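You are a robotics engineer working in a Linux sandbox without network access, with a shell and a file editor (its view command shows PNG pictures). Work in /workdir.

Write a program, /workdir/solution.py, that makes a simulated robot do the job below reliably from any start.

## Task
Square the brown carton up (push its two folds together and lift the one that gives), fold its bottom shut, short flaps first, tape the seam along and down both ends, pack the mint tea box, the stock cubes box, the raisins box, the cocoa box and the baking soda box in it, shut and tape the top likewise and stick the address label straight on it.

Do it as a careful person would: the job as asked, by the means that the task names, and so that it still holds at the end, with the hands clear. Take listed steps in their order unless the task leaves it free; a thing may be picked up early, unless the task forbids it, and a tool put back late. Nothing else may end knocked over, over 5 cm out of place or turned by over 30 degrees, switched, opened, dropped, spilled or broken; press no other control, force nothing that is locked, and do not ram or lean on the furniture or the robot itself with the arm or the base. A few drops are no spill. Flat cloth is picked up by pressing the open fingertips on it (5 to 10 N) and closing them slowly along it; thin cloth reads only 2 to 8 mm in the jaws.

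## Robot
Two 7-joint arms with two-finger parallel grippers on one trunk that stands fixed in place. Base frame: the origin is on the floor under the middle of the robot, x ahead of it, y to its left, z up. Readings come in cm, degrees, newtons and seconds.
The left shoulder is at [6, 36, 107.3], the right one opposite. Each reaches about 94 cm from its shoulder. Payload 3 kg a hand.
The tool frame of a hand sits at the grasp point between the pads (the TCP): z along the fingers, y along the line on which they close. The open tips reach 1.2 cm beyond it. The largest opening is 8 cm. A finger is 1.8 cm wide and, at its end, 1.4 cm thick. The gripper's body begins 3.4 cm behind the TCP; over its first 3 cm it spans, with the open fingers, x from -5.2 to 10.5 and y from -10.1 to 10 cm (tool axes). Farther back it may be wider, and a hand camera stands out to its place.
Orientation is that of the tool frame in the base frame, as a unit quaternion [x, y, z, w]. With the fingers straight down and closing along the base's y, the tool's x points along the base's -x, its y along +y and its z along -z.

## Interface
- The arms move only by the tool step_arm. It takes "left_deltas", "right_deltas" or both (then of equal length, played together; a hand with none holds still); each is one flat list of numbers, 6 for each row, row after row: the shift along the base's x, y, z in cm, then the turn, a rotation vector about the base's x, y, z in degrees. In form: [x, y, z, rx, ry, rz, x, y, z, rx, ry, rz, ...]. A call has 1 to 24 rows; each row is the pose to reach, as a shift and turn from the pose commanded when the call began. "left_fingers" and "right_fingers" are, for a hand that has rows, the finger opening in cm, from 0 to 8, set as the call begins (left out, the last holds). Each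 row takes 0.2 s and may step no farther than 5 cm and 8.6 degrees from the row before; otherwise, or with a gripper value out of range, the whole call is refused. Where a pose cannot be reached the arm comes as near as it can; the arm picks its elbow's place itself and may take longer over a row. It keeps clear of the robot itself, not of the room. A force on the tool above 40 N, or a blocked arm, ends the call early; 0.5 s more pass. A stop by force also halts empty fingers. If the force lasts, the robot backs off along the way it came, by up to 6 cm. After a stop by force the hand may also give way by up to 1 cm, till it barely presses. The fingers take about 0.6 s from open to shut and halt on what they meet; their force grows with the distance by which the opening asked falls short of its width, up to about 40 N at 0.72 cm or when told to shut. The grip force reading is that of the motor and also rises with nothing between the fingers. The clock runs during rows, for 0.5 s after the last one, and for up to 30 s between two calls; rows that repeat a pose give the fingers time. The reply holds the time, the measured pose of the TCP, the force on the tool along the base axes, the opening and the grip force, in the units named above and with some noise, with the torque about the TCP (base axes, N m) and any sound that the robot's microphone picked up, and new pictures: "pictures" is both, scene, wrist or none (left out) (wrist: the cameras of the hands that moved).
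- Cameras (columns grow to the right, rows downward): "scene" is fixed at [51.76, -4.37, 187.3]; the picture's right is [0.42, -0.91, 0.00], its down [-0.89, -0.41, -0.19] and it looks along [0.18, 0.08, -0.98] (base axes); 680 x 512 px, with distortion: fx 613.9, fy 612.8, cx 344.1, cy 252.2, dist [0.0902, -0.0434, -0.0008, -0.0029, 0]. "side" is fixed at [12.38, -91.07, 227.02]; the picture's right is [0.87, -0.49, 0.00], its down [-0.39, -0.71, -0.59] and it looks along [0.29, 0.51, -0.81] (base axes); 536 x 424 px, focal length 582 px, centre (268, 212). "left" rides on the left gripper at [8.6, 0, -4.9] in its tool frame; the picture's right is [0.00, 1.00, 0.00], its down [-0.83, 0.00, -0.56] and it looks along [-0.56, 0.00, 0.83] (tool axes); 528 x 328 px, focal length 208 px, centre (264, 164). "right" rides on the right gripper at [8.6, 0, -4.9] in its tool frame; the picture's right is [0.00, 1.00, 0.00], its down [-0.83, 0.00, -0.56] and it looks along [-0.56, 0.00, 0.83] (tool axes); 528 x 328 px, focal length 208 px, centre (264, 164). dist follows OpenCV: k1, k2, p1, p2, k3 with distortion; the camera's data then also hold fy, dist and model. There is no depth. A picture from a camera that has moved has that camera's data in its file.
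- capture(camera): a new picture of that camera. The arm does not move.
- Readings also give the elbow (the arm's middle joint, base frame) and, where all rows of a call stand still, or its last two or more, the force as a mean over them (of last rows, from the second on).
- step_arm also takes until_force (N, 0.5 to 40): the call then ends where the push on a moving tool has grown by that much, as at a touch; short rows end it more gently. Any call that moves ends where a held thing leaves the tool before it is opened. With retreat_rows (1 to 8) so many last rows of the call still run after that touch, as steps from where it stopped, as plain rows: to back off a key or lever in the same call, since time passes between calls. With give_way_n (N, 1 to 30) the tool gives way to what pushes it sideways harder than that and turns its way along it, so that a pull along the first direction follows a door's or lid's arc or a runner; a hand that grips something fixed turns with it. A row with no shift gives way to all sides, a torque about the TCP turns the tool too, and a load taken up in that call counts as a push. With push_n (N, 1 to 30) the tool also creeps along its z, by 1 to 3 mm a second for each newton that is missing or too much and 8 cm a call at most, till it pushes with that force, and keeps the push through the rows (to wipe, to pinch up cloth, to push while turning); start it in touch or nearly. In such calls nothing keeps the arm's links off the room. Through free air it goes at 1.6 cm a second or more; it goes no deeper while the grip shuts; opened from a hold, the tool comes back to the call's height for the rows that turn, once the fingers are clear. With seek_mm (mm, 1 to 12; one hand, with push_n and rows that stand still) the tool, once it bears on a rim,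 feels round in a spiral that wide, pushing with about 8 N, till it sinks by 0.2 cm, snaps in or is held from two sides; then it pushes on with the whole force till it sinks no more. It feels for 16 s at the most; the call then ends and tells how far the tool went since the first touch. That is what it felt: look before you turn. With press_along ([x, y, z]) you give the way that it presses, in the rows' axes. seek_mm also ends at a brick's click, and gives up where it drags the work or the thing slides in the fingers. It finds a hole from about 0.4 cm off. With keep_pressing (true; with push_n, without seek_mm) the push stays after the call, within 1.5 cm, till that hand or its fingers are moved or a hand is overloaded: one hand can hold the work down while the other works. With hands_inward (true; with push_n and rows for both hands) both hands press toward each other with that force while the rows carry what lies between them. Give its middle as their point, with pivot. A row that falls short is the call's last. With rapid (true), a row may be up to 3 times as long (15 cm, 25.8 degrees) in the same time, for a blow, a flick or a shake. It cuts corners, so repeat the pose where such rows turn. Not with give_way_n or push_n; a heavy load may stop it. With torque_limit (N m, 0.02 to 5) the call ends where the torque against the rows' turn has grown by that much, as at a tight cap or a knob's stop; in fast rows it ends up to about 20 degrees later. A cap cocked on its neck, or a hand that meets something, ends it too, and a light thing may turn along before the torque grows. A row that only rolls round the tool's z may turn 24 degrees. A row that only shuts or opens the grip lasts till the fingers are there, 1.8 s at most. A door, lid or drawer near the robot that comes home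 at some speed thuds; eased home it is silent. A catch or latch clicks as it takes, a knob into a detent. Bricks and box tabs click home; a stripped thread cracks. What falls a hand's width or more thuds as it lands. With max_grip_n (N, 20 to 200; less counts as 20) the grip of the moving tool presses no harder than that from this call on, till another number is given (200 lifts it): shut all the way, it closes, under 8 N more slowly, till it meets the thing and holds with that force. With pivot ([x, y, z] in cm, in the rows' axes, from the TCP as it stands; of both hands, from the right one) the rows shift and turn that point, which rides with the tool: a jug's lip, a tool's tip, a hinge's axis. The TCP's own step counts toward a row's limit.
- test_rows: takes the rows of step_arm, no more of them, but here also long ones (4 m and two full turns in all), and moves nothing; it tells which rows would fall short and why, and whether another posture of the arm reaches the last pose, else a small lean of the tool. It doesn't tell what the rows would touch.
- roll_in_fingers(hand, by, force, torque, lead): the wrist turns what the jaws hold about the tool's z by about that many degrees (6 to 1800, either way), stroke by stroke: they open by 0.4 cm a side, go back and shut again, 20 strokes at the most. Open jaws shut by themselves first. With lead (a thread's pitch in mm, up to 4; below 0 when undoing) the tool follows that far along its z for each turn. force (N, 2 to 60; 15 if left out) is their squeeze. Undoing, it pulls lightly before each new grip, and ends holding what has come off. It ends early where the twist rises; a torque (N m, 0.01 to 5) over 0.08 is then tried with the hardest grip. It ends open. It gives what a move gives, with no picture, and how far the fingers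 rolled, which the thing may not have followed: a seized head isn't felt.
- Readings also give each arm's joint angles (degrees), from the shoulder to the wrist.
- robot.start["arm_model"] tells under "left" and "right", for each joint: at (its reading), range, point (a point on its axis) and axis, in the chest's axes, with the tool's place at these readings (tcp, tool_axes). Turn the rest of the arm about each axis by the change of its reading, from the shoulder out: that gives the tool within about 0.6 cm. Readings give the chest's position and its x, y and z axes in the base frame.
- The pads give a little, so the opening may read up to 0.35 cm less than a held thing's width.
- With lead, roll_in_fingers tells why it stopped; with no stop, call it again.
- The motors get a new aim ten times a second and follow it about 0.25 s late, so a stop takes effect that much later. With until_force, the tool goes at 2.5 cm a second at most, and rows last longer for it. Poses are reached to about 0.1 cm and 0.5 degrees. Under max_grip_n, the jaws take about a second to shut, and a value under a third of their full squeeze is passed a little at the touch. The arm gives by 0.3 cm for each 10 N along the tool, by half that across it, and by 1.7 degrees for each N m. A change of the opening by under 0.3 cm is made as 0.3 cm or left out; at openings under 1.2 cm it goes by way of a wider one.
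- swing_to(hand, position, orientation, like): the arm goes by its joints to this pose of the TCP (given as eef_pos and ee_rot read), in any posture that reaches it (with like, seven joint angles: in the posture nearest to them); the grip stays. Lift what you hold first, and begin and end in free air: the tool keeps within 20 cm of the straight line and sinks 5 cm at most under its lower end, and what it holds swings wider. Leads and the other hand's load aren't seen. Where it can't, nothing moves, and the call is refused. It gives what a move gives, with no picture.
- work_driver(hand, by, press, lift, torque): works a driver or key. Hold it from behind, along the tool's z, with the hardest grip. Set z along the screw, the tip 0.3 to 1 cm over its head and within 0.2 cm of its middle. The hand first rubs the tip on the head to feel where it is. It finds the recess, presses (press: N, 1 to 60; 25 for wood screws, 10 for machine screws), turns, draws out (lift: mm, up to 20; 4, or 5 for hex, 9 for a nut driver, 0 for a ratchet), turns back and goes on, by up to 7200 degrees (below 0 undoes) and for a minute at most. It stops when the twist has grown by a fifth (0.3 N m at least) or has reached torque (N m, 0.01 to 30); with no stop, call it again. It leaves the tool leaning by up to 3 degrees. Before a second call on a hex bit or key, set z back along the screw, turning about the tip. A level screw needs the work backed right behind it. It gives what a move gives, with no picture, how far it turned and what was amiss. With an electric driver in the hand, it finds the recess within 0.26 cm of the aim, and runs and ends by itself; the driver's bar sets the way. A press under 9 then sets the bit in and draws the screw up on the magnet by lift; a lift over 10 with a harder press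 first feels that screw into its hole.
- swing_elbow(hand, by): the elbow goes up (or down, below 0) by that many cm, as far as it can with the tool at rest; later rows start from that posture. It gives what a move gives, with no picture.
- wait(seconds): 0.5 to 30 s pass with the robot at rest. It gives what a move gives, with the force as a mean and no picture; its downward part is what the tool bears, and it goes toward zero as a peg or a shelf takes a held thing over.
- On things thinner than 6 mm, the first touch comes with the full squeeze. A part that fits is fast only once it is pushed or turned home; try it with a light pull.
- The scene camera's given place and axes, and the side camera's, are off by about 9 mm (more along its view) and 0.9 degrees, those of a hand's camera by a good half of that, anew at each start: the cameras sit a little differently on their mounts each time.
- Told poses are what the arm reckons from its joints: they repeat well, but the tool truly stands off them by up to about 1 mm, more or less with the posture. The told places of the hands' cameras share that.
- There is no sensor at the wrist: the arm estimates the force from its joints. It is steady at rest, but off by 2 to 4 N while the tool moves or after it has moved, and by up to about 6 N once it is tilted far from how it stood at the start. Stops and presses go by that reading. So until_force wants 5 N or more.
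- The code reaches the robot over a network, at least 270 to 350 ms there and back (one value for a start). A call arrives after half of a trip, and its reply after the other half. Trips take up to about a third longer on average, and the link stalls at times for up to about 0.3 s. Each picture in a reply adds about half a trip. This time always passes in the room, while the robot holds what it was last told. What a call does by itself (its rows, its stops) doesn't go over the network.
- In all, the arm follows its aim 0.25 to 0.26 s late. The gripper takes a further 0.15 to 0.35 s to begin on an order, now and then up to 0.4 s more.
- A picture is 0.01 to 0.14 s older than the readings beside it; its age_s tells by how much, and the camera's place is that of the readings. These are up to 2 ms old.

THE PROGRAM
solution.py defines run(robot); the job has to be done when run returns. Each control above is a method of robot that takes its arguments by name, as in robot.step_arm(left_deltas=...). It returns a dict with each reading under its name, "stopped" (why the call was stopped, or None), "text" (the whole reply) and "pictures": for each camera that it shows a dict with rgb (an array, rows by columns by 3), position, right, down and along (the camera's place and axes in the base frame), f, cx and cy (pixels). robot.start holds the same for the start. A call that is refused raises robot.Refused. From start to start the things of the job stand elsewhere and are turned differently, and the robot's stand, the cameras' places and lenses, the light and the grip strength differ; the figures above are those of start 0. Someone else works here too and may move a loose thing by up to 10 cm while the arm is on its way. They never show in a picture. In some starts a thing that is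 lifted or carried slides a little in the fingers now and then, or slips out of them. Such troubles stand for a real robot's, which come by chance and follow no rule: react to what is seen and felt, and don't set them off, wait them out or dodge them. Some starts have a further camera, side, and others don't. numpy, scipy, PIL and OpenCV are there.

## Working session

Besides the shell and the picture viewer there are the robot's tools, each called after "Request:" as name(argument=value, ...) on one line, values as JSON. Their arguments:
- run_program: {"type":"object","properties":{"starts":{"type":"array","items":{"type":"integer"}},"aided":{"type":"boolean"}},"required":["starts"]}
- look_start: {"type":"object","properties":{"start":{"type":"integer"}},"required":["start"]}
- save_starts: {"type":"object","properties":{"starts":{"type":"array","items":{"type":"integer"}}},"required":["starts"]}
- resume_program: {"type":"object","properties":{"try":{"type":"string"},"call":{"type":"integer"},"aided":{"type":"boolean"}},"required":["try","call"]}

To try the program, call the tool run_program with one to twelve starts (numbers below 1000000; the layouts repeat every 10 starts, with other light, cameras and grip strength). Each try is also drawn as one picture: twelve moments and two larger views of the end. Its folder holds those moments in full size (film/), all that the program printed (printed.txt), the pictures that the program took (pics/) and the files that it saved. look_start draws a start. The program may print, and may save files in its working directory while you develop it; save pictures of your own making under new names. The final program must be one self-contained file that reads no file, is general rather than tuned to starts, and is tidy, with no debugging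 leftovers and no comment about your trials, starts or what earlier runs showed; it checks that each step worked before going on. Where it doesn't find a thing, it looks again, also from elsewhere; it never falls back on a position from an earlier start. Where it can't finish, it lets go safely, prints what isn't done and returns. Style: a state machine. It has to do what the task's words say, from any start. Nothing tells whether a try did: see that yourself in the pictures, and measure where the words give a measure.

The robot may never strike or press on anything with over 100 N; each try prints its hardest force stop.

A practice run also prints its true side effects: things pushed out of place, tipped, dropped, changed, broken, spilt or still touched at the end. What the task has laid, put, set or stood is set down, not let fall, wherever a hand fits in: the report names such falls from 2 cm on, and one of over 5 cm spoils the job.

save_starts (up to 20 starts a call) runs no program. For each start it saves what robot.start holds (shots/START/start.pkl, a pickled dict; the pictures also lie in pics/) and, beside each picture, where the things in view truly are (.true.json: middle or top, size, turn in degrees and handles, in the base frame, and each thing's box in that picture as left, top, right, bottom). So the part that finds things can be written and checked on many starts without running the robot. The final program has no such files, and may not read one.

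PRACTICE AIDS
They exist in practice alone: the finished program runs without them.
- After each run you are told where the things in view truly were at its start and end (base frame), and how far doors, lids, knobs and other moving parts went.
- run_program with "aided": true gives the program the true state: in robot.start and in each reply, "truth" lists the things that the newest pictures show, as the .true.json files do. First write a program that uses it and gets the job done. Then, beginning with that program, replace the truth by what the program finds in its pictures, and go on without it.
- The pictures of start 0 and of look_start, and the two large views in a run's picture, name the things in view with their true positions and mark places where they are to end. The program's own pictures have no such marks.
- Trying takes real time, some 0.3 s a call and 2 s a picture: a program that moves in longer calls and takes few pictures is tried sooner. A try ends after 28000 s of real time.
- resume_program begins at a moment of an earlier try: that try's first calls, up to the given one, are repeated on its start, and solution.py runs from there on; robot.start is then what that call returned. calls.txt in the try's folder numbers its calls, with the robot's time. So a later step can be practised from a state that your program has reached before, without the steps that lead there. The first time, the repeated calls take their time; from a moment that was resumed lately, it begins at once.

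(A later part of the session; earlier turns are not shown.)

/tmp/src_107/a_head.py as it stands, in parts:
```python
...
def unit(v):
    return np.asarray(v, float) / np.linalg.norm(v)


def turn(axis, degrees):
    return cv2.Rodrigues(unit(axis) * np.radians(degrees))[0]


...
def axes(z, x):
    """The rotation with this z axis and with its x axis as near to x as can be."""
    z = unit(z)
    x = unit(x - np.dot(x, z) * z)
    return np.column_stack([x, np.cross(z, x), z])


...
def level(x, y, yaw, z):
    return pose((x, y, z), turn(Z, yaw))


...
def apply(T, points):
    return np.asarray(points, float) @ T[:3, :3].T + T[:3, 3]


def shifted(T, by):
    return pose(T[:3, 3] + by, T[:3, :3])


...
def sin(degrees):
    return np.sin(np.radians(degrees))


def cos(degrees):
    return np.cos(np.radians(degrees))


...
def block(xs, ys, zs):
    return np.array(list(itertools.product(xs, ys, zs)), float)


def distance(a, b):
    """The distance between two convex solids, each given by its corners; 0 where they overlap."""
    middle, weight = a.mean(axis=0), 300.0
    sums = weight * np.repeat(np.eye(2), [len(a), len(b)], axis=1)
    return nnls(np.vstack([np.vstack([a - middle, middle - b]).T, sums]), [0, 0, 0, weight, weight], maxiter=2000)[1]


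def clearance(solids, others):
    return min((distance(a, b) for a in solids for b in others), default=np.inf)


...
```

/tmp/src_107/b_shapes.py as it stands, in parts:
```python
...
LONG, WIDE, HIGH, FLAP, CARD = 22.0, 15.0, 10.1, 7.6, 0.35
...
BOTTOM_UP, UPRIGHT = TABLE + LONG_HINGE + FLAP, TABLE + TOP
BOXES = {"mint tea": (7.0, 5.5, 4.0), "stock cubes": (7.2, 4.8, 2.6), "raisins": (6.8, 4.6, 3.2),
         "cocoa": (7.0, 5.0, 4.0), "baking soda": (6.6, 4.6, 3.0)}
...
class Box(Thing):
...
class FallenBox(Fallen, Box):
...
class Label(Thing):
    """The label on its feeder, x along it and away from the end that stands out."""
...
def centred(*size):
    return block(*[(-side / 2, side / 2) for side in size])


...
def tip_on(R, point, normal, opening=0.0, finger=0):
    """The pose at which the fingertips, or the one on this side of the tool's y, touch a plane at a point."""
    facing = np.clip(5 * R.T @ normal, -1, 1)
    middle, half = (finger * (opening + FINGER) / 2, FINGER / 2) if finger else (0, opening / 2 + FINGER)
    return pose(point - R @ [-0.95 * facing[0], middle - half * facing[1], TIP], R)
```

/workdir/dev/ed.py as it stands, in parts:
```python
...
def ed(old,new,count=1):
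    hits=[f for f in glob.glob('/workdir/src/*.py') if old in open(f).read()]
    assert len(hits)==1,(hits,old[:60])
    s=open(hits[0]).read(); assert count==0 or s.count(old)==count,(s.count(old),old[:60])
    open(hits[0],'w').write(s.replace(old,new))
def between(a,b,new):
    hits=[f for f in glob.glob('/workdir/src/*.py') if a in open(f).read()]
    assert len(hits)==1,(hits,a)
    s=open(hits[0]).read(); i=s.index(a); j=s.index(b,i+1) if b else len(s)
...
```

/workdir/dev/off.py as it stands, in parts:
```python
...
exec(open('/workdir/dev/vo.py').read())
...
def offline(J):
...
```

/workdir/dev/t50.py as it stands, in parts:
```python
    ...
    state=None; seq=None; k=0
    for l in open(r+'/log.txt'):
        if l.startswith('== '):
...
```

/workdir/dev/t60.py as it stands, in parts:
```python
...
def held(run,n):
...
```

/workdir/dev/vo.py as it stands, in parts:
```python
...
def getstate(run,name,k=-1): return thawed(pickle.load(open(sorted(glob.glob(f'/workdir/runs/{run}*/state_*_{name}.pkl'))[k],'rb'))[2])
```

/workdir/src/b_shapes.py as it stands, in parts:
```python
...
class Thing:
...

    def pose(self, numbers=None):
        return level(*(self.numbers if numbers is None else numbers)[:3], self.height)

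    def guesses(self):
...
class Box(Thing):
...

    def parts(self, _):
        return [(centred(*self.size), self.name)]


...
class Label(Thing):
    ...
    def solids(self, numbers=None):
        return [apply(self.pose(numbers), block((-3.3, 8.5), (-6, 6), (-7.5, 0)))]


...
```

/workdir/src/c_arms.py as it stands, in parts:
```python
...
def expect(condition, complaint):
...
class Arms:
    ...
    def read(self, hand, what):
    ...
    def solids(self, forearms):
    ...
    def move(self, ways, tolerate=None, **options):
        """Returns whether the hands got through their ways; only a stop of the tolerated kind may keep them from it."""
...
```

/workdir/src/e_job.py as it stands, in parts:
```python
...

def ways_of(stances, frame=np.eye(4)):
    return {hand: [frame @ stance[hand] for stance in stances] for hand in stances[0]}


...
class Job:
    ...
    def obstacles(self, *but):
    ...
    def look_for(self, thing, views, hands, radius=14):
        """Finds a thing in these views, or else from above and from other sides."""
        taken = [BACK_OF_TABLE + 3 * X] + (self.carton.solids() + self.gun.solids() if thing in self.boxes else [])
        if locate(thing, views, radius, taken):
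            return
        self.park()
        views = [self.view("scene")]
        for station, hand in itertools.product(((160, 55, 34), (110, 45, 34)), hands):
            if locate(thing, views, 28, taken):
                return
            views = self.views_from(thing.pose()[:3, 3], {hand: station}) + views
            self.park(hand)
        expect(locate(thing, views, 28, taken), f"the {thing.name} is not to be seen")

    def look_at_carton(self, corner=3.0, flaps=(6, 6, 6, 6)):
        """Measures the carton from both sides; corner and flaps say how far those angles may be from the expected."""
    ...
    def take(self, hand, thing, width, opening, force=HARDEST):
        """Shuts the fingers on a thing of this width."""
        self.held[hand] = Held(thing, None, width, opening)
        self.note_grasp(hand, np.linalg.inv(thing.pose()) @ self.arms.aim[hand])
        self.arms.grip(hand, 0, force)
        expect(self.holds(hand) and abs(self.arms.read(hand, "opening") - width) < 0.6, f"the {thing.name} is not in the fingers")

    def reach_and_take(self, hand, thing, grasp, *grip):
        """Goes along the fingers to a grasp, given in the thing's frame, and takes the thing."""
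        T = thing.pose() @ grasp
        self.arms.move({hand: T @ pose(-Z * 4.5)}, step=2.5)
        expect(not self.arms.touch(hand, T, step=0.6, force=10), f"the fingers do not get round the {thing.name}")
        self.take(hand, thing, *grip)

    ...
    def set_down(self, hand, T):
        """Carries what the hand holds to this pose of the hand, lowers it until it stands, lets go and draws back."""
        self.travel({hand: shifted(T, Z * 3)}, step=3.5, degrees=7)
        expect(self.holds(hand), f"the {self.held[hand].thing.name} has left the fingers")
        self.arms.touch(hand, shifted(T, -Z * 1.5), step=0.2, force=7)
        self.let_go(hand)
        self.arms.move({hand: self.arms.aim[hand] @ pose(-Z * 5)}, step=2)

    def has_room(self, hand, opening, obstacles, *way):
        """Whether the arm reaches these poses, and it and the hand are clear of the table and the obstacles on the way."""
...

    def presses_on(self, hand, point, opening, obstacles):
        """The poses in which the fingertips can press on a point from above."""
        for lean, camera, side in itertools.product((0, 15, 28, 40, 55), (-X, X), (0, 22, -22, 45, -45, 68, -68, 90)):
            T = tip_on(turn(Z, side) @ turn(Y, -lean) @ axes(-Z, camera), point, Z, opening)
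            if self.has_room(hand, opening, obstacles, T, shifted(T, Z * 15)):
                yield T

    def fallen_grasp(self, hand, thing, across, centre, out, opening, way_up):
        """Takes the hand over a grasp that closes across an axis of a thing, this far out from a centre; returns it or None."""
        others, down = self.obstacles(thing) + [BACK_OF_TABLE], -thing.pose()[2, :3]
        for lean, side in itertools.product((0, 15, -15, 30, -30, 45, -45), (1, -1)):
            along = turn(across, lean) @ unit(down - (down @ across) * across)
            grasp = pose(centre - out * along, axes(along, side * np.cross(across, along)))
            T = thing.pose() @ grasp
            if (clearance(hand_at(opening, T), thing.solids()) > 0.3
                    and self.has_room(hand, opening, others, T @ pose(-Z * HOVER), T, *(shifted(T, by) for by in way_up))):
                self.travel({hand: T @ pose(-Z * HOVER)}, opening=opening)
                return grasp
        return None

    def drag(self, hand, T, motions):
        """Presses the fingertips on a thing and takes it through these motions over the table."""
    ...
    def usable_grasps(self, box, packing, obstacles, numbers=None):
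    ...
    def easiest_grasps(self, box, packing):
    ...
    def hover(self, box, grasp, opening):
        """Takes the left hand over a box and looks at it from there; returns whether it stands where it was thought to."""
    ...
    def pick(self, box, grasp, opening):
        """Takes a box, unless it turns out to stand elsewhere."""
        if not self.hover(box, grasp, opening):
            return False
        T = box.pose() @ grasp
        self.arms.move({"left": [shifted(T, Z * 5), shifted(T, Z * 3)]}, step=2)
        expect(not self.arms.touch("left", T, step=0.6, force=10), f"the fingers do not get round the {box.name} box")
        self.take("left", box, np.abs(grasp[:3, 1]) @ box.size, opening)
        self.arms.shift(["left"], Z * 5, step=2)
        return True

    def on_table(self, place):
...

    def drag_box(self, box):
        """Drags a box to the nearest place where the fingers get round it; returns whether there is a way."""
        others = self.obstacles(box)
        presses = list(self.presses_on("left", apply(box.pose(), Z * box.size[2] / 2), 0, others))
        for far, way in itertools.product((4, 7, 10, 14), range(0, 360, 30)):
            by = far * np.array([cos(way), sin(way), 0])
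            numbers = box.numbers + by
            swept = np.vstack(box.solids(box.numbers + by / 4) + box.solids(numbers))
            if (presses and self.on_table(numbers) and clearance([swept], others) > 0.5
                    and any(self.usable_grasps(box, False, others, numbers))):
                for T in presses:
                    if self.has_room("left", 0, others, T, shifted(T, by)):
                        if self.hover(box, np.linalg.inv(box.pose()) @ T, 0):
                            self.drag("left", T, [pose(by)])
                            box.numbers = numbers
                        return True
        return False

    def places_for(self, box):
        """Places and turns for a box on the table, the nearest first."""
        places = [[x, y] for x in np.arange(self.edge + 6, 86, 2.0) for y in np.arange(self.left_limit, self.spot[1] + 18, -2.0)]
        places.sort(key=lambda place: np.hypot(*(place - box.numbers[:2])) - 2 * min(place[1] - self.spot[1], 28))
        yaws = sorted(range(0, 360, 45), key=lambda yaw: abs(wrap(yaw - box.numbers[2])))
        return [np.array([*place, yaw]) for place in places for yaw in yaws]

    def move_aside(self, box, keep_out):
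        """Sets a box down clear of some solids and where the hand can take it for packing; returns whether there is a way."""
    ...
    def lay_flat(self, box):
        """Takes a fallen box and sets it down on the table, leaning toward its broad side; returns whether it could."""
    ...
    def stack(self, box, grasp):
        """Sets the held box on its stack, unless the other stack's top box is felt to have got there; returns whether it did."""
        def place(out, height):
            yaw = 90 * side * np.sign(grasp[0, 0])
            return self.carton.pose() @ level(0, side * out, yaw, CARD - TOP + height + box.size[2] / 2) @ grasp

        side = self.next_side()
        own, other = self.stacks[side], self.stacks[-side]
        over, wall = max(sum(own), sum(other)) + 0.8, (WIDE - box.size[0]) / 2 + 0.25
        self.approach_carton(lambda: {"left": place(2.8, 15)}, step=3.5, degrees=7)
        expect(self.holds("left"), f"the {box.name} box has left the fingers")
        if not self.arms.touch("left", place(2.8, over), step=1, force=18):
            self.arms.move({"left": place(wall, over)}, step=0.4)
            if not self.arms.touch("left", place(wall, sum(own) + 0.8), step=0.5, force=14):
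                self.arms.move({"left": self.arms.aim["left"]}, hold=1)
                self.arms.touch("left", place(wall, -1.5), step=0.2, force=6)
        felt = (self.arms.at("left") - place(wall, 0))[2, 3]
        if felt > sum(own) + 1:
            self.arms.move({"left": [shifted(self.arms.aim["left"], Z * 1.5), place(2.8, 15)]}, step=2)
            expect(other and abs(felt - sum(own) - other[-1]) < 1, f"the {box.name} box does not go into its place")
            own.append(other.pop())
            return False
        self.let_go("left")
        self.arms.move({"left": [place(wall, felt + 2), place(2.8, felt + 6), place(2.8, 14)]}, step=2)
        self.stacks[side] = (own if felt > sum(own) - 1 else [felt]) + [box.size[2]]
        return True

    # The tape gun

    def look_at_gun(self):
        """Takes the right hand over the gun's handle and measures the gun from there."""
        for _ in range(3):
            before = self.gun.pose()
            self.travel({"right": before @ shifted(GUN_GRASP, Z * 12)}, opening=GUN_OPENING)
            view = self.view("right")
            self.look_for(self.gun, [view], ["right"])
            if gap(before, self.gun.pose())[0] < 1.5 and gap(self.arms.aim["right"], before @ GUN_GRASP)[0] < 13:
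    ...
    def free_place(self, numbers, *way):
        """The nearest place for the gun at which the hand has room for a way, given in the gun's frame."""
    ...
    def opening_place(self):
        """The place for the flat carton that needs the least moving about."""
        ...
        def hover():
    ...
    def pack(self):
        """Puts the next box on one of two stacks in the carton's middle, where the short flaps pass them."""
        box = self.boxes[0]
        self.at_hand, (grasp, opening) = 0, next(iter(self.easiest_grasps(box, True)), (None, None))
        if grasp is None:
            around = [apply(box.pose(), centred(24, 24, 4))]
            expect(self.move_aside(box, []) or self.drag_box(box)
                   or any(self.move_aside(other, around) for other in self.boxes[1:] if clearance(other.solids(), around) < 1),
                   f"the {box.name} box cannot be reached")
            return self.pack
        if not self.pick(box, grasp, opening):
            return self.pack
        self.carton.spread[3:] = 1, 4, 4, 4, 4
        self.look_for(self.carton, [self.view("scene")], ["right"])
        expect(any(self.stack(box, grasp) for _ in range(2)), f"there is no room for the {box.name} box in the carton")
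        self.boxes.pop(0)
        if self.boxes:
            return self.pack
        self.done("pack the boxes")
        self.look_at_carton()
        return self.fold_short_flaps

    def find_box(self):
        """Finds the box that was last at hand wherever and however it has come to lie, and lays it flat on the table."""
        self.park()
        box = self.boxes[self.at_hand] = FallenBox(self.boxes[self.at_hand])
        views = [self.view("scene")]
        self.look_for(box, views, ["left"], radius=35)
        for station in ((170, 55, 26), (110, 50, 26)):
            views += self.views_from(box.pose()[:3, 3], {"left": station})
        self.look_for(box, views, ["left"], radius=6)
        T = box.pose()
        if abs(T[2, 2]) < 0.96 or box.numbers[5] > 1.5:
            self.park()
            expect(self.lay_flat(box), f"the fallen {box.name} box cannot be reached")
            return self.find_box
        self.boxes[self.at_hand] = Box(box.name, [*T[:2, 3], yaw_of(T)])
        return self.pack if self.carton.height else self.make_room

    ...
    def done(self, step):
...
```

View /workdir/v/a.png

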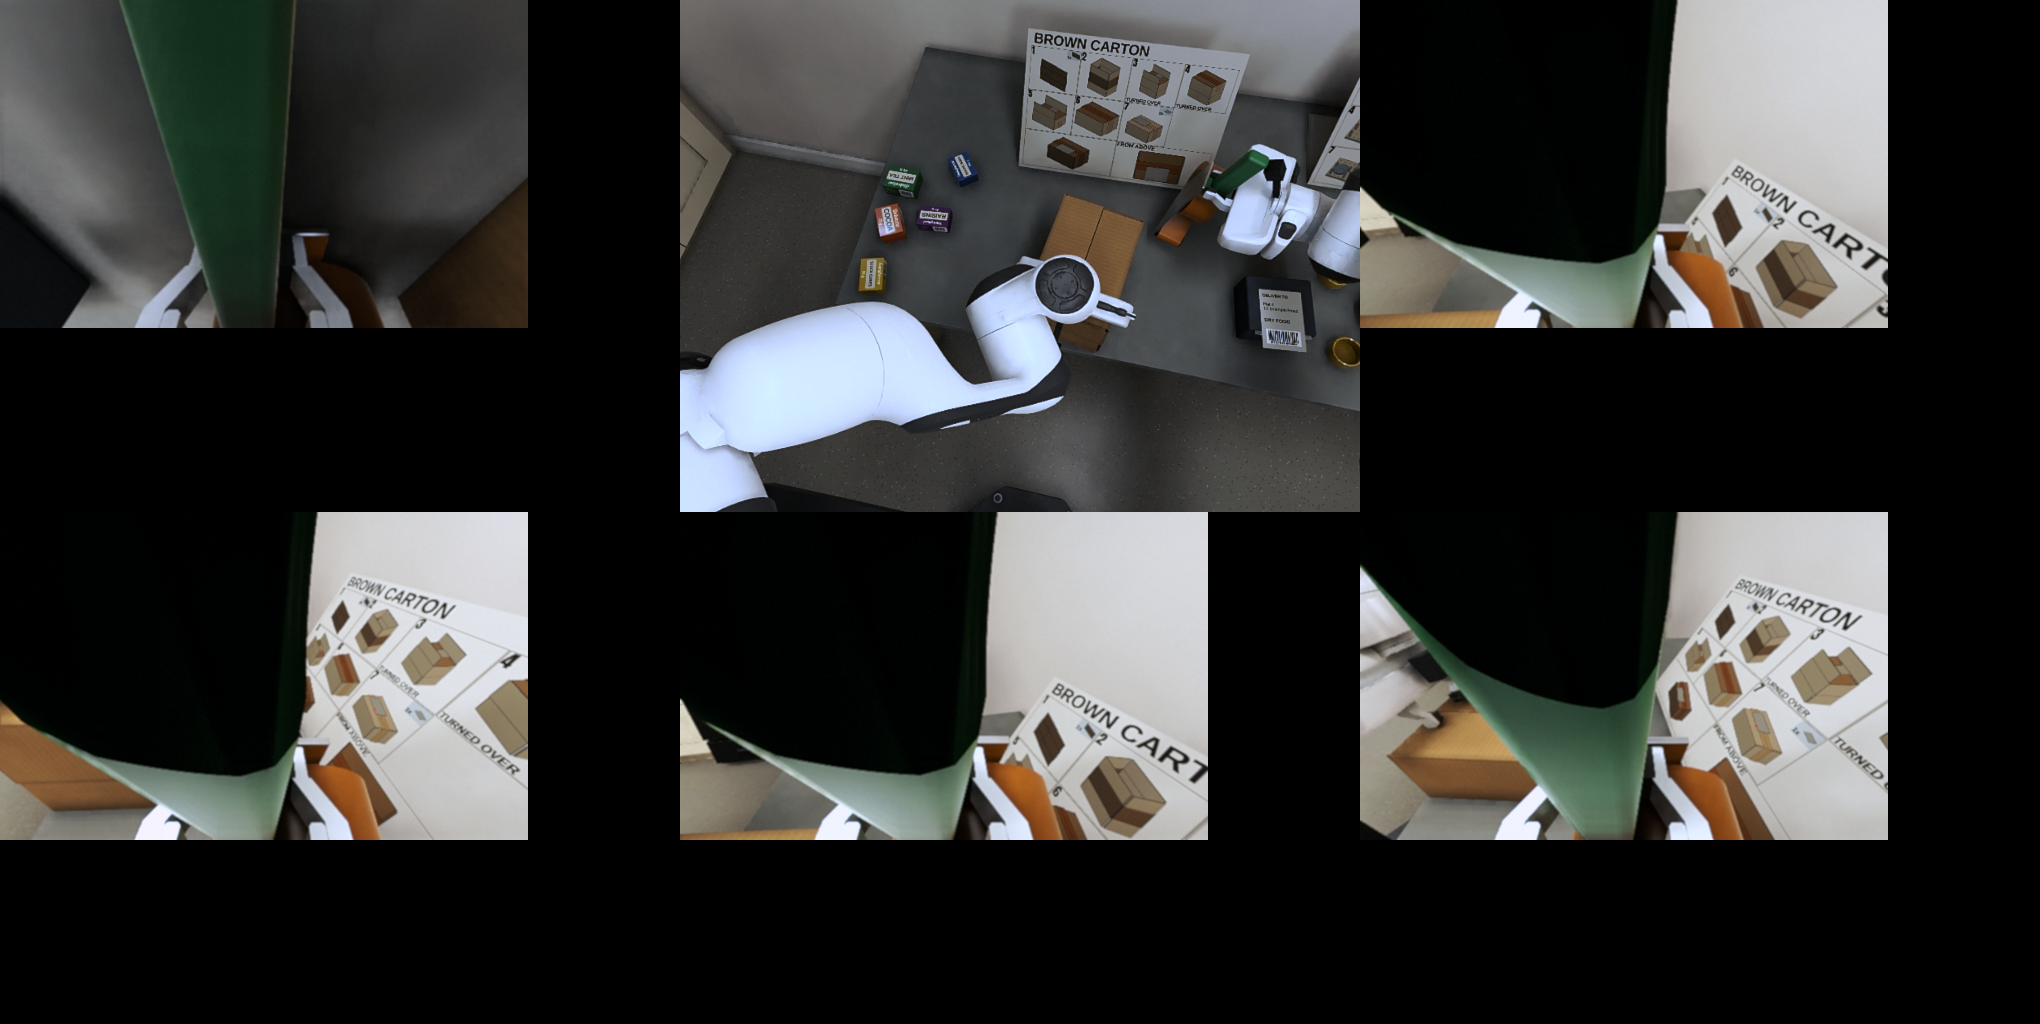

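```bash
cd /workdir; for r in runs/10[5-7]_start*; do grep -H "^!!" $r/log.txt | cut -c1-120 | sed 's/runs\///; s/\/log.txt//' ; done | sed 's/stopped in row [0-9]*//' | awk -F: '{k=$0; c[k]++} END{for(k in c) print c[k], k}' | sort -k2 | cut -c1-150
```

```text
1 105_start71:!! a move ended early:  (left hand): the held thing left the tool; the commande
6 105_start72:!! a move ended early:  (left hand): the force on the tool passed its limit at 
1 105_start72:!! a move ended early:  (left hand): the held thing left the tool; the commande
1 105_start72:!! a move ended early:  (right hand): the held thing left the tool; the command
7 105_start73:!! a move ended early: out of reach
2 105_start77:!! a move ended early: out of reach
1 105_start78:!! a move ended early:  (left hand): the held thing left the tool; the commande
1 105_start78:!! the baking soda has left the fingers
1 106_start80:!! a move ended early:  (left hand): the held thing left the tool; the command
5 106_start80:!! a move ended early:  (left hand): the held thing left the tool; the commande
1 106_start80:!! the baking soda is not in the fingers
1 106_start81:!! a move ended early:  (right hand): the held thing left the tool; the comman
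1 106_start81:!! a move ended early:  (right hand): the held thing left the tool; the command
1 106_start81:!! the mint tea is not in the fingers
1 106_start83:!! a move ended early:  (right hand): the held thing left the tool; the command
1 106_start85:!! the stock cubes is not in the fingers
1 106_start86:!! a move ended early:  (left hand): the held thing left the tool; the commande
1 106_start86:!! the gun has left the fingers
1 106_start86:!! the tape does not stick
1 106_start88:!! the fingers do not get round the mint tea box
2 106_start89:!! tape is missing
1 106_start89:!! the fingers do not get round the tape gun
1 106_start89:!! the gun has slid in the fingers
7 106_start89:!! the gun lies askew in the fingers
2 107_start90:!! a move ended early:  (left hand): the held thing left the tool; the commande
1 107_start90:!! the fingers do not get round the stock cubes box
1 107_start91:!! a move ended early:  (right hand): the held thing left the tool; the command
7 107_start91:!! the fingers do not get round the tape gun
1 107_start92:!! a move ended early:  (left hand): the held thing left the tool; the commande
1 107_start92:!! the raisins has left the fingers
1 107_start93:!! a move ended early:  (left hand): the held thing left the tool; the command
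3 107_start93:!! a move ended early:  (left hand): the held thing left the tool; the commande
5 107_start93:!! the cocoa box cannot be reached
1 107_start95:!! a move ended early:  (left hand): the held thing left the tool; the command
1 107_start95:!! a move ended early:  (left hand): the held thing left the tool; the commande
1 107_start95:!! the raisins has left the fingers
4 107_start96:!! the gun has slid in the fingers
1 107_start98:!! a move ended early:  (left hand): the held thing left the tool; the command
1 107_start98:!! a move ended early:  (right hand): the held thing left the tool; the command
1 107_start99:!! a move ended early:  (left hand): the held thing left the tool; the commande
```

```bash
cd /workdir; cat dev/t33.py; cat dev/ed.py; sed -n 1,148p src/d_vision.py
```

```text
# Monte-Carlo of the box planner: t33.py seed count
exec(open('/workdir/dev/t4.py').read().rsplit('if __name__',1)[0])
import io,contextlib
rng=np.random.default_rng(int(sys.argv[1]))
for n in range(int(sys.argv[2])):
    s=n%10; J=job_of(s); t0=time.time(); d=np.r_[rng.normal(0,0.6,2),0]
    for t in J.things(): t.numbers[:3]+=d+rng.normal(0,1,3)*[0.2,0.2,1]
    J.edge+=d[0]; J.left_limit+=d[1]; a=max(J.gun.numbers[1] + 22, -1); J.spot=np.array([max(63-a/2, J.edge + 9.5), a, SEAM])
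    what=''
    if n>=10:
        b=J.boxes[rng.integers(5)]
        for _ in range(50):
            a=rng.uniform(0,360); nb=b.numbers+[*(rng.uniform(4,10)*np.array([cos(a),sin(a)])),rng.uniform(-20,20)]
            if J.edge+4<nb[0]<95 and nb[1]<J.left_limit+1 and clearance(b.solids(nb),J.obstacles(b))>0.8: b.numbers=nb; what=f'{b.name} {nb}'; break
    out=io.StringIO(); res='ok'
    with contextlib.redirect_stdout(out):
      try:
        k=0
        while J.make_room()==J.make_room and k<12: k+=1
        if k==12: raise Trouble('loop')
        J.carton=J.opened_carton(); J.carton.numbers+=rng.normal(0,1,8)*[1,0.7,2,1,4,4,4,4]
        J.look_at_carton=lambda: None; J.last=J.boxes[0]
        no=lambda *a,**k: None
        J.set_down=J.view=J.look_for=J.approach_carton=J.let_go=J.arms.touch=no; J.holds=lambda h: True
        def mv(w,**k):
            T=np.reshape(w['left'],(-1,4,4))[-1]; J.arms.at=lambda h: T
            if not J.arms.reaches('left',T): raise Trouble('UNREACHED')
        J.arms.move=mv
        k=0
        while J.boxes and k<16: k+=1; J.pack()
        if J.boxes: raise Trouble('pack loop')
      except Trouble as e: res=str(e)
    o=out.getvalue(); print(n,res,o.count('pick')-5,o.count('drag'),round(time.time()-t0),what if res!='ok' else '',flush=True)
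import glob
def ed(old,new,count=1):
    hits=[f for f in glob.glob('/workdir/src/*.py') if old in open(f).read()]
    assert len(hits)==1,(hits,old[:60])
    s=open(hits[0]).read(); assert count==0 or s.count(old)==count,(s.count(old),old[:60])
    open(hits[0],'w').write(s.replace(old,new))
def between(a,b,new):
    hits=[f for f in glob.glob('/workdir/src/*.py') if a in open(f).read()]
    assert len(hits)==1,(hits,a)
    s=open(hits[0]).read(); i=s.index(a); j=s.index(b,i+1) if b else len(s)
    open(hits[0],'w').write(s[:i]+new+s[j:])
# ------------------------------------------------------------------------------------------------------------ vision

LENS_SPREADS = {"scene": [0.6, 0.6, 1.2, 0.8, 0.8, 0.8, 0.003], "left": [0.03, 0.4, 0.8, 0.6, 0.6, 0.6, 0.001]}
LENS_SPREADS["right"] = LENS_SPREADS["left"]
LIKELY, SURE = 0.4, 0.65


def balanced(rgb):
    """The picture with its colour cast taken out."""
    pixels = rgb[::4, ::4].reshape(-1, 3).astype(np.float32)
    pixels = pixels[(pixels.min(axis=1) > 35) & (pixels.max(axis=1) < 235)]
    casts, grey = np.log(pixels / pixels[:, 1:2]), np.zeros(3)
    for window in (0.3, 0.2, 0.15, 0.1):
        near = casts[np.abs(casts - grey).max(axis=1) < window]
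        grey = np.median(near, axis=0) if len(near) > 50 else grey
    return rgb / np.exp(grey - grey.mean()).astype(np.float32)


def sample(image, pixels):
    at = np.asarray(pixels, np.float32).reshape(-1, pixels.shape[-2], 2) - 0.5
    values = cv2.remap(image, at[..., 0], at[..., 1], cv2.INTER_LINEAR, borderMode=cv2.BORDER_REPLICATE)
    return values.reshape(*pixels.shape[:-1], *image.shape[2:])


class View:
    """A picture and its camera. lens is that camera's error (shift, turn, zoom), shared by all its views."""

    def __init__(self, picture, lens, masked):
        self.rgb = balanced(np.asarray(picture["rgb"]))
        self.lens, self.masked = lens, masked
        self.told = pose(picture["position"], axes(picture["along"], np.array(picture["right"])))
        self.focal = np.array([picture["f"], picture.get("fy", picture["f"])], float)
        self.centre = np.array([picture["cx"], picture["cy"]], float)
        self.dist = np.array(picture.get("dist", np.zeros(5)), float)
        self.size = np.array(self.rgb.shape[1::-1])
        red, green, blue = np.moveaxis(self.rgb, 2, 0)
        self.light = self.rgb.mean(axis=2)
        self.chroma = (red - (green + blue) / 2 + 0.866j * (green - blue)) / (self.light + 20)
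        self.tints = {}

    def local(self, points, lens=None):
        lens = self.lens if lens is None else lens
        return ((points - self.told[:3, 3]) @ self.told[:3, :3] - lens[:3]) @ cv2.Rodrigues(np.radians(lens[3:6]))[0]

    def project(self, points, lens=None):
        p = self.local(np.asarray(points, float), lens)
        x, y = np.moveaxis(p[..., :2] / np.maximum(p[..., 2:], 0.5), -1, 0)
        k1, k2, p1, p2, k3 = self.dist
        r2 = np.minimum(x * x + y * y, 1.0)
        radial = 1 + r2 * (k1 + r2 * (k2 + r2 * k3))
        bent = [x * radial + 2 * p1 * x * y + p2 * (r2 + 2 * x * x), y * radial + 2 * p2 * x * y + p1 * (r2 + 2 * y * y)]
        return np.stack(bent, axis=-1) * self.focal * (1 + (self.lens if lens is None else lens)[6]) + self.centre

    def paint(self, solids, beyond=0.5):
        mask = np.zeros(self.rgb.shape[:2], np.float32)
        for corners in solids:
            if self.local(corners)[:, 2].max() > beyond:
                hull = cv2.convexHull(np.clip(self.project(corners) - 0.5, -4000, 4000).astype(np.float32))
                cv2.fillConvexPoly(mask, np.round(hull * 16).astype(np.int32), 1.0, shift=4)
        return mask

    def open_pixels(self):
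        """1 where the robot does not stand in the way."""
        mask = 1 - cv2.dilate(self.paint(self.masked, beyond=4), np.ones((13, 13)))
        mask[:3], mask[-3:], mask[:, :3], mask[:, -3:] = 0, 0, 0, 0
        return mask

    def tint(self, name):
        """How much each pixel looks like the named thing, from 0 to about 0.6."""
        if name not in self.tints:
            if name == "white":
                score = np.moveaxis(self.rgb, 2, 0).min(axis=0) / 300
            else:
                turned = self.chroma * np.exp(-1j * np.radians(HUES[name]))
                score = np.clip((turned.real - 1.5 * np.abs(turned.imag)) * GAINS.get(name, 1), 0, 0.6)
            if name in BOXES or name == "handle":
                score = cv2.morphologyEx(score, cv2.MORPH_CLOSE, cv2.getStructuringElement(cv2.MORPH_ELLIPSE, (23, 23)))
            self.tints[name] = score.astype(np.float32)
        return self.tints[name]

    def outline(self, shape, spacing=5.0):
        """Points on the shape's visible outline: two corners and a share between them, the normal and the part."""
        found, first = [np.zeros((0, 6))], 0
        for index, (corners, _) in enumerate(shape):
            if self.local(corners)[:, 2].min() > 0.5:
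                at = self.project(corners)
                hull = cv2.convexHull(at.astype(np.float32), returnPoints=False)[:, 0]
                for a, b in zip(hull, np.roll(hull, -1)):
                    edge = at[b] - at[a]
                    count = min(int(np.hypot(*edge) / spacing + 0.6), 80)
                    if count:
                        row = np.array([first + a, first + b, 0, *unit([edge[1], -edge[0]]), index])
                        found.append(row + np.outer((np.arange(count) + 0.5) / count, np.eye(6)[2]))
            first += len(corners)
        found = np.vstack(found)
        if not len(found):
            return found
        at = self.project(along_edges(np.vstack(solids_of(shape)), found))
        covered = sample(self.paint(solids_of(shape)), at[:, None] + found[:, None, 3:5] * [[1.5], [3.0]])
        return found[(covered.max(axis=1) < 0.5) & (sample(self.open_pixels(), at) > 0.5)]

    def edges(self, shape, reach):
        """The outline's points, where the picture has its edge within reach pixels of each, and whether it has one."""
        points = self.outline(shape)
        if not len(points):
            return points, np.zeros((0, 2)), np.zeros(0, bool)
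        at, normal = self.project(along_edges(np.vstack(solids_of(shape)), points)), points[:, 3:5]
        steps = np.arange(-reach - 2, reach + 2.1, 0.5)
        lines = at[:, None] + steps[:, None] * normal[:, None]
        tints = np.array([tint for _, tint in shape])[points[:, 5].astype(int)]
        profile = np.zeros(lines.shape[:2])
        for name in set(tints):
            rows = tints == name
            beside = normal[rows, None, ::-1] * [1.3, -1.3]
            profile[rows] = sum(sample(self.tint(name), lines[rows] + k * beside) for k in (-1, 0, 1)) / 3
        sums = np.cumsum(np.pad(profile, ((0, 0), (1, 0))), axis=1)
        inside, outside = (sums[:, 4:-5] - sums[:, :-9]) / 4, (sums[:, 9:] - sums[:, 5:-4]) / 4
        drop = inside - outside
        best = np.argmax(drop * np.exp(-0.5 * (steps[4:-4] / reach) ** 2), axis=1)
        near = np.clip(best[:, None] + np.arange(-3, 4), 0, drop.shape[1] - 1)
        weights = np.take_along_axis(drop, near, axis=1)
        weights = np.maximum(weights - 0.6 * weights.max(axis=1, keepdims=True), 1e-9)
        offset = (steps[4:-4][near] * weights).sum(axis=1) / weights.sum(axis=1)
        rows = np.arange(len(points))
        clear = (drop[rows, best] > 0.1) & (outside[rows, best] < 0.7 * inside[rows, best])
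        return points, at + offset[:, None] * normal, clear

    def shows(self, shape):
        """Whether each part of the shape has its tint inside of its outline and any change of colour across it."""
        points = self.outline(shape)
        at, parts = self.project(along_edges(np.vstack(solids_of(shape)), points)), points[:, 5].astype(int)
        for part in set(parts):
            inside, outside = (at[parts == part] + by * points[parts == part, 3:5] for by in (-3, 3))
            change = np.linalg.norm(np.log((sample(self.rgb, inside) + 10) / (sample(self.rgb, outside) + 10)), axis=1)
            if np.mean((change > 0.18) & (sample(self.tint(shape[part][1]), inside) > 0.12)) < 0.6:
                return False
        return len(points) > 0


def along_edges(corners, points):
    a, b = corners[points[:, 0].astype(int)], corners[points[:, 1].astype(int)]
    return a + points[:, 2:3] * (b - a)


def fit(shape, guess, spread, views, lenses=None, reaches=(14, 14, 9, 9, 6, 4, 3, 3)):
    """Moves shape(numbers) onto its edges in the views, and with it the given lenses.

    Returns the numbers and the share of the visible outline that lies on an edge.
```

```bash
cd /workdir; cat > /tmp/e1.py <<'EOF'
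import sys; sys.path.insert(0,'/workdir/dev')
from ed import *
ed('''        return [apply(self.pose(numbers), block((-3.3, 8.5), (-6, 6), (-7.5, 0)))]
''','''        feeder, free_end = block((-3.3, 8.5), (-6, 6), (-7.5, 0)), block((-6.2, 0), (-4.3, 4.3), (-0.5, 0))
        return [apply(self.pose(numbers), solid) for solid in (feeder, free_end)]
''')
ed('''def ways_of(stances''','''def way_out(T, back):
    """A way up from a pose; a leaning hand first draws back, by up to this far, from under what overhangs it."""
    low = shifted(T, 1.5 * Z - back * T[:3, 2] * [1, 1, 0])
    return [shifted(T, 1.5 * Z), low, shifted(low, 13.5 * Z)]


def ways_of(stances''')
between('''    def presses_on(''','''    def fallen_grasp(''','''    def presses_on(self, hand, point, opening, obstacles, back=0):
        """The poses in which the fingertips can press on a point from above, and leave it by way_out."""
        for lean, camera, side in itertools.product((0, 15, 28, 40, 55), (-X, X), (0, 22, -22, 45, -45, 68, -68, 90, -90)):
            T = tip_on(turn(Z, side) @ turn(Y, -lean) @ axes(-Z, camera), point, Z, opening)
            if self.has_room(hand, opening, obstacles, T, *way_out(T, back)):
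                yield T

''')
between('''    def drag_box(''','''    def places_for(''','''    def drag_box(self, box):
        """Drags a box to the nearest place where the fingers get round it; returns whether there is a way."""
        others, flat, (solid,) = self.obstacles(box), Box(box.name, box.numbers[:3]), box.solids()
        shifts = [far * np.array([cos(way), sin(way), 0]) for far in (4, 7, 10, 14) for way in range(0, 360, 30)]
        shifts = [by for by in shifts if self.on_table(flat.numbers + by)
                  and clearance([np.vstack([solid + by / 4, solid + by])], others) > 0.5
                  and any(self.usable_grasps(flat, False, others, flat.numbers + by))]
        top, away = np.r_[box.numbers[:2], solid[:, 2].max()], unit(np.r_[box.numbers[:2] - self.carton.numbers[:2], 0])
        for point, back in ((top, 0), (top, 14), (top + 1.3 * away, 14)) if shifts else ():
            for by, T in itertools.product(shifts, self.presses_on("left", point, 0, others, back)):
                if self.has_room("left", 0, others, T, shifted(T, by), shifted(T, by + 15 * Z)):
                    over, low, _ = way_out(T, back)
                    if self.hover(box, np.linalg.inv(box.pose()) @ low, 0):
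                        self.arms.move({"left": [low, over]}, step=0.6, until_force=15)
                        self.drag("left", T, [pose(by)])
                        box.numbers[:3] += by
                    return True
        return False

''')
ed('''            expect(other and abs(felt - sum(own) - other[-1]) < 1, f"the {box.name} box does not go into its place")
            own.append(other.pop())
            return False
''','''            expect(felt < HIGH - 0.5, f"the {box.name} box does not go into the carton")
            own.append(other.pop() if other and abs(felt - sum(own) - other[-1]) < 1 else felt - sum(own))
            return False
''')
ed('''        """Sets the held box on its stack, unless the other stack's top box is felt to have got there; returns whether it did."""''',
'''        """Sets the held box on its stack, unless another box is felt to have got there; returns whether it did."""''')
ed('''        box = self.boxes[0]
        self.at_hand, (grasp''','''        if not self.boxes:
            self.look_at_carton()
            self.done("pack the boxes")
            return self.fold_short_flaps
        box = self.boxes[0]
        self.at_hand, (grasp''')
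ed('''        self.boxes.pop(0)
        if self.boxes:
            return self.pack
        self.done("pack the boxes")
        self.look_at_carton()
        return self.fold_short_flaps
''','''        self.note_packed(box)
        return self.pack
''')
ed('''    # The tape gun
''','''    def note_packed(self, box):
        self.boxes.remove(box)
        self.at_hand = None

    # The tape gun
''')
ed('''        self.look_for(box, views, ["left"], radius=35)
''','''        self.look_for(box, views, ["left"], radius=35)
        inside = apply(self.carton.pose(), centred(LONG - 2, WIDE - 2, 2 * HIGH))
        if self.carton.height == UPRIGHT and distance(box.pose()[None, :3, 3], inside) < 0.1:
            self.note_packed(box)
            return self.pack
''')
ed('''expect(self.lay_flat(box), f"the fallen''','''expect(self.lay_flat(box) or self.drag_box(box), f"the fallen''')
ed('''f"the {self.held[hand].thing.name} has left the fingers"''','''f"the {self.held[hand].thing} has left the fingers"''')
ed('''f"the {thing.name} is not to be seen"''','''f"the {thing} is not to be seen"''')
ed('''f"the {thing.name} is not in the fingers"''','''f"the {thing} is not in the fingers"''')
ed('''f"the fingers do not get round the {thing.name}"''','''f"the fingers do not get round the {thing}"''')
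ed('''{box.name} box''','''{box}''',0)
ed('''    def pose(self, numbers=None):
        return level(*(self.numbers if numbers is None else numbers)[:3], self.height)
''','''    def __str__(self):
        return self.name

    def pose(self, numbers=None):
        return level(*(self.numbers if numbers is None else numbers)[:3], self.height)
''')
ed('''    def parts(self, _):
        return [(centred(*self.size), self.name)]
''','''    def __str__(self):
        return f"{self.name} box"

    def parts(self, _):
        return [(centred(*self.size), self.name)]
''')
EOF
python3 /tmp/e1.py; cd dev; cat > t74.py <<'EOF'
exec(open('/workdir/dev/off.py').read())
import io,contextlib
J=offline(getstate('107_start93','pack',-2))
J.hover=lambda *a:True
t=time.time(); print(J.drag_box(J.boxes[0]),J.boxes[0].numbers,time.time()-t)
rng=np.random.default_rng(int(sys.argv[1]))
for n in range(int(sys.argv[2])):
    J=offline(getstate('107_start93','pack',-2)); J.hover=lambda *a:True; J.pick=lambda *a:True
    J.carton.numbers[:3]=[61+rng.uniform(-1,4),rng.uniform(-1,7),rng.uniform(-15,-5)]; J.carton.numbers[4:]+=rng.normal(0,3,4)
    name=list(BOXES)[rng.integers(5)]
    while True:
        p=apply(J.carton.pose(),[rng.uniform(-9,20),rng.uniform(-2,18),0])[:2]
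        b=Box(name,[*p,rng.uniform(0,180)])
        if n%3==2:
            b=FallenBox(b); b.numbers[3:]=b.ATTITUDES[rng.integers(1,3)]
        if p[0]>J.edge+3 and 0.2<clearance(b.solids(),J.carton.solids())<6 and distance(np.r_[p,79][None],apply(J.carton.pose(),centred(LONG,WIDE,HIGH)))>1: break
    J.boxes[0]=b; loc=apply(np.linalg.inv(J.carton.pose()),np.r_[p,0])[:2]; t=time.time()
    J.reach_and_take=lambda *a:None
    with contextlib.redirect_stdout(io.StringIO()):
        r=('lay' if J.lay_flat(b) else 'drag' if J.drag_box(b) else 'NONE') if n%3==2 else 'pack' if J.easiest_grasps(b,True) else 'aside' if J.move_aside(b,[]) else 'drag' if J.drag_box(b) else 'NONE'
    print(n,name,loc,b.numbers[2:],r,round(time.time()-t,1),flush=True)
EOF
(timeout 200 python3 t74.py 1 24 > /tmp/o1 2>&1 &  timeout 200 python3 t74.py 2 24 > /tmp/o2 2>&1; wait); cat /tmp/o1; tail -n +5 /tmp/o2
```

```text
  move {'left': [[0.0, -0.6, -0.8], [60.5, 14.2, 81.1]]}
  drag left [[0.0, -0.6, -0.8], [60.5, 14.2, 79.6]] 
True [  66.6    17.64 -146.55] 7.162485361099243
0 stock cubes [19.13  8.32] [20.86] NONE 21.6
1 raisins [-4.71 14.39] [122.99] drag 9.2
2 baking soda [ 9.73 12.4 ] [150.4  90.    0.    0. ] drag 15.9
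3 stock cubes [10.53 16.38] [148.83] drag 9.8
4 cocoa [16.15 10.64] [145.85] drag 20.5
5 baking soda [-1.52 13.26] [125.62  90.     0.     0.  ] drag 9.9
6 mint tea [ 5.68 13.7 ] [53.1] drag 11.1
7 baking soda [-2.27 14.82] [70.21] drag 9.3
8 mint tea [-0.72 12.96] [79.7 90.   0.   0. ] drag 10.5
9 stock cubes [ 8.55 15.23] [131.82] drag 12.3
10 baking soda [13.44  8.58] [110.08] NONE 15.9
11 cocoa [-4.82 12.35] [49.74 90.    0.    0.  ] drag 10.4
12 stock cubes [14.1  11.43] [152.1] drag 17.6
13 baking soda [12.49 11.01] [109.17] drag 17.2
1 mint tea [ 0.23 16.48] [84.76] drag 7.1
2 raisins [16.    6.76] [160.6   0.   90.    0. ] NONE 18.3
3 cocoa [-7.88 12.04] [82.16] NONE 9.3
4 stock cubes [ 5.69 17.3 ] [40.79] drag 8.8
5 mint tea [-0.72 16.19] [173.14  90.     0.     0.  ] drag 7.5
6 mint tea [-7.47 17.53] [90.] aside 0.3
7 cocoa [ 6.86 13.85] [73.08] drag 8.9
8 cocoa [-8.91 16.14] [120.76   0.    90.     0.  ] drag 5.0
9 stock cubes [ 9.17 11.86] [160.45] NONE 11.2
10 stock cubes [-0.43 11.02] [171.31] NONE 10.8
11 baking soda [18.92 -1.72] [142.07  90.     0.     0.  ] NONE 22.3
12 cocoa [16.85  2.87] [84.3] NONE 20.3
13 mint tea [19.22  4.91] [120.83] NONE 23.5
14 raisins [19.65  2.91] [107.8  90.    0.    0. ] NONE 16.7
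```

```bash
cd /workdir; python3 - <<'EOF'
import sys; sys.path.insert(0,'/workdir/dev')
from ed import *
ed('''        for lean, camera, side in itertools.product((0, 15, 28, 40, 55), (-X, X), (0, 22, -22, 45, -45, 68, -68, 90, -90)):
''','''        sides = (0, 22, -22, 45, -45, 68, -68, 90, -90)
        for lean, camera, side in itertools.product((0, 15, 28, 35, 42, 55), (-X, X), sides):
''')
EOF
cd dev; cat > t75.py <<'EOF'
exec(open('/workdir/dev/off.py').read())
new=Label.solids
def old(self,numbers=None): return new(self,numbers)[:1]
for r in ('105_start7','106_start8','107_start9'):
  for s in range(10):
    J=offline(getstate(f'{r}{s}','make_room',0))
    Label.solids=old; a=J.opening_place()
    Label.solids=new
    try: b=J.opening_place()
    except Trouble as e: b=e
    if not np.array_equal(a,b): print(r,s,a,b)
    J=offline(getstate(f'{r}{s}','start_tape',0))
    Label.solids=old; a=J.free_place(J.gun_home)-J.gun_home
    Label.solids=new; b=J.free_place(J.gun_home)-J.gun_home
    if not np.array_equal(a,b): print(' gun',r,s,a,b)
J=offline(getstate('107_start91','take_gun',1))
print(J.free_place(J.gun.numbers)-J.gun.numbers)
EOF
(timeout 280 python3 t75.py > /tmp/o1 2>&1 & timeout 100 python3 t74.py 2 11 > /tmp/o2 2>&1; wait); cat /tmp/o1 /tmp/o2; cat t47.py
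```

```text
 gun 105_start7 1 [0. 0. 0.] [-1.  0.  0.]
 gun 106_start8 1 [0. 0. 0.] [-1.  0.  0.]
 gun 107_start9 1 [0. 0. 0.] [-1.  0.  0.]
[-3.  3.  0.]
  move {'left': [[0.0, -0.7, -0.7], [60.5, 14.3, 81.1]]}
  drag left [[0.0, -0.7, -0.7], [60.5, 14.3, 79.6]] 
True [  66.6    17.64 -146.55] 8.781541585922241
0 baking soda [ 3.26 10.66] [174.14] NONE 12.8
1 mint tea [ 0.23 16.48] [84.76] drag 8.0
2 raisins [16.    6.76] [160.6   0.   90.    0. ] NONE 20.0
3 cocoa [-7.88 12.04] [82.16] NONE 10.4
4 stock cubes [ 5.69 17.3 ] [40.79] drag 8.7
5 mint tea [-0.72 16.19] [173.14  90.     0.     0.  ] drag 7.8
6 mint tea [-7.47 17.53] [90.] aside 0.3
7 cocoa [ 6.86 13.85] [73.08] drag 9.5
8 cocoa [-8.91 16.14] [120.76   0.    90.     0.  ] drag 5.5
exec(open('/workdir/dev/off.py').read())
import time
for run,k in (('098_start40',1),('098_start47',2)):
    J=offline(getstate(run,'recover',k)); g=J.gun; print(run,g.numbers,J.carton.numbers,'home',J.gun_home,'edge',J.edge)
    for _ in range(3):
        t=time.time()
        try:
            if J.tip_gun(): print('tipped',g.numbers,time.time()-t); break
            J.drag_gun(); print('dragged',g.numbers,time.time()-t)
        except Trouble as e: print(e,time.time()-t); break
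```

```bash
cd /workdir; python3 - <<'EOF'
import sys; sys.path.insert(0,'/workdir/dev')
from ed import *
ed('block((-6.2, 0), (-4.3, 4.3), (-0.5, 0))','block((-5.7, 0), (-4, 4), (-0.5, 0))')
EOF
cd dev; cat > t76.py <<'EOF'
exec(open('/workdir/dev/off.py').read())
for r in ('105_start71','106_start81','107_start91'):
    J=offline(getstate(r,'start_tape',0)); print(J.free_place(J.gun_home)-J.gun_home)
J=offline(getstate('107_start91','take_gun',1))
print(J.free_place(J.gun.numbers)-J.gun.numbers)
EOF
python3 t76.py; ./build.py quiet; python3 -m pyflakes ../solution.py 2>/dev/null | head; awk 'length>130' ../src/*.py; cp -r ../src /tmp/src_108
```

```text
[0. 0. 0.]
[0. 0. 0.]
[0. 0. 0.]
[-2.  3.  0.]
```

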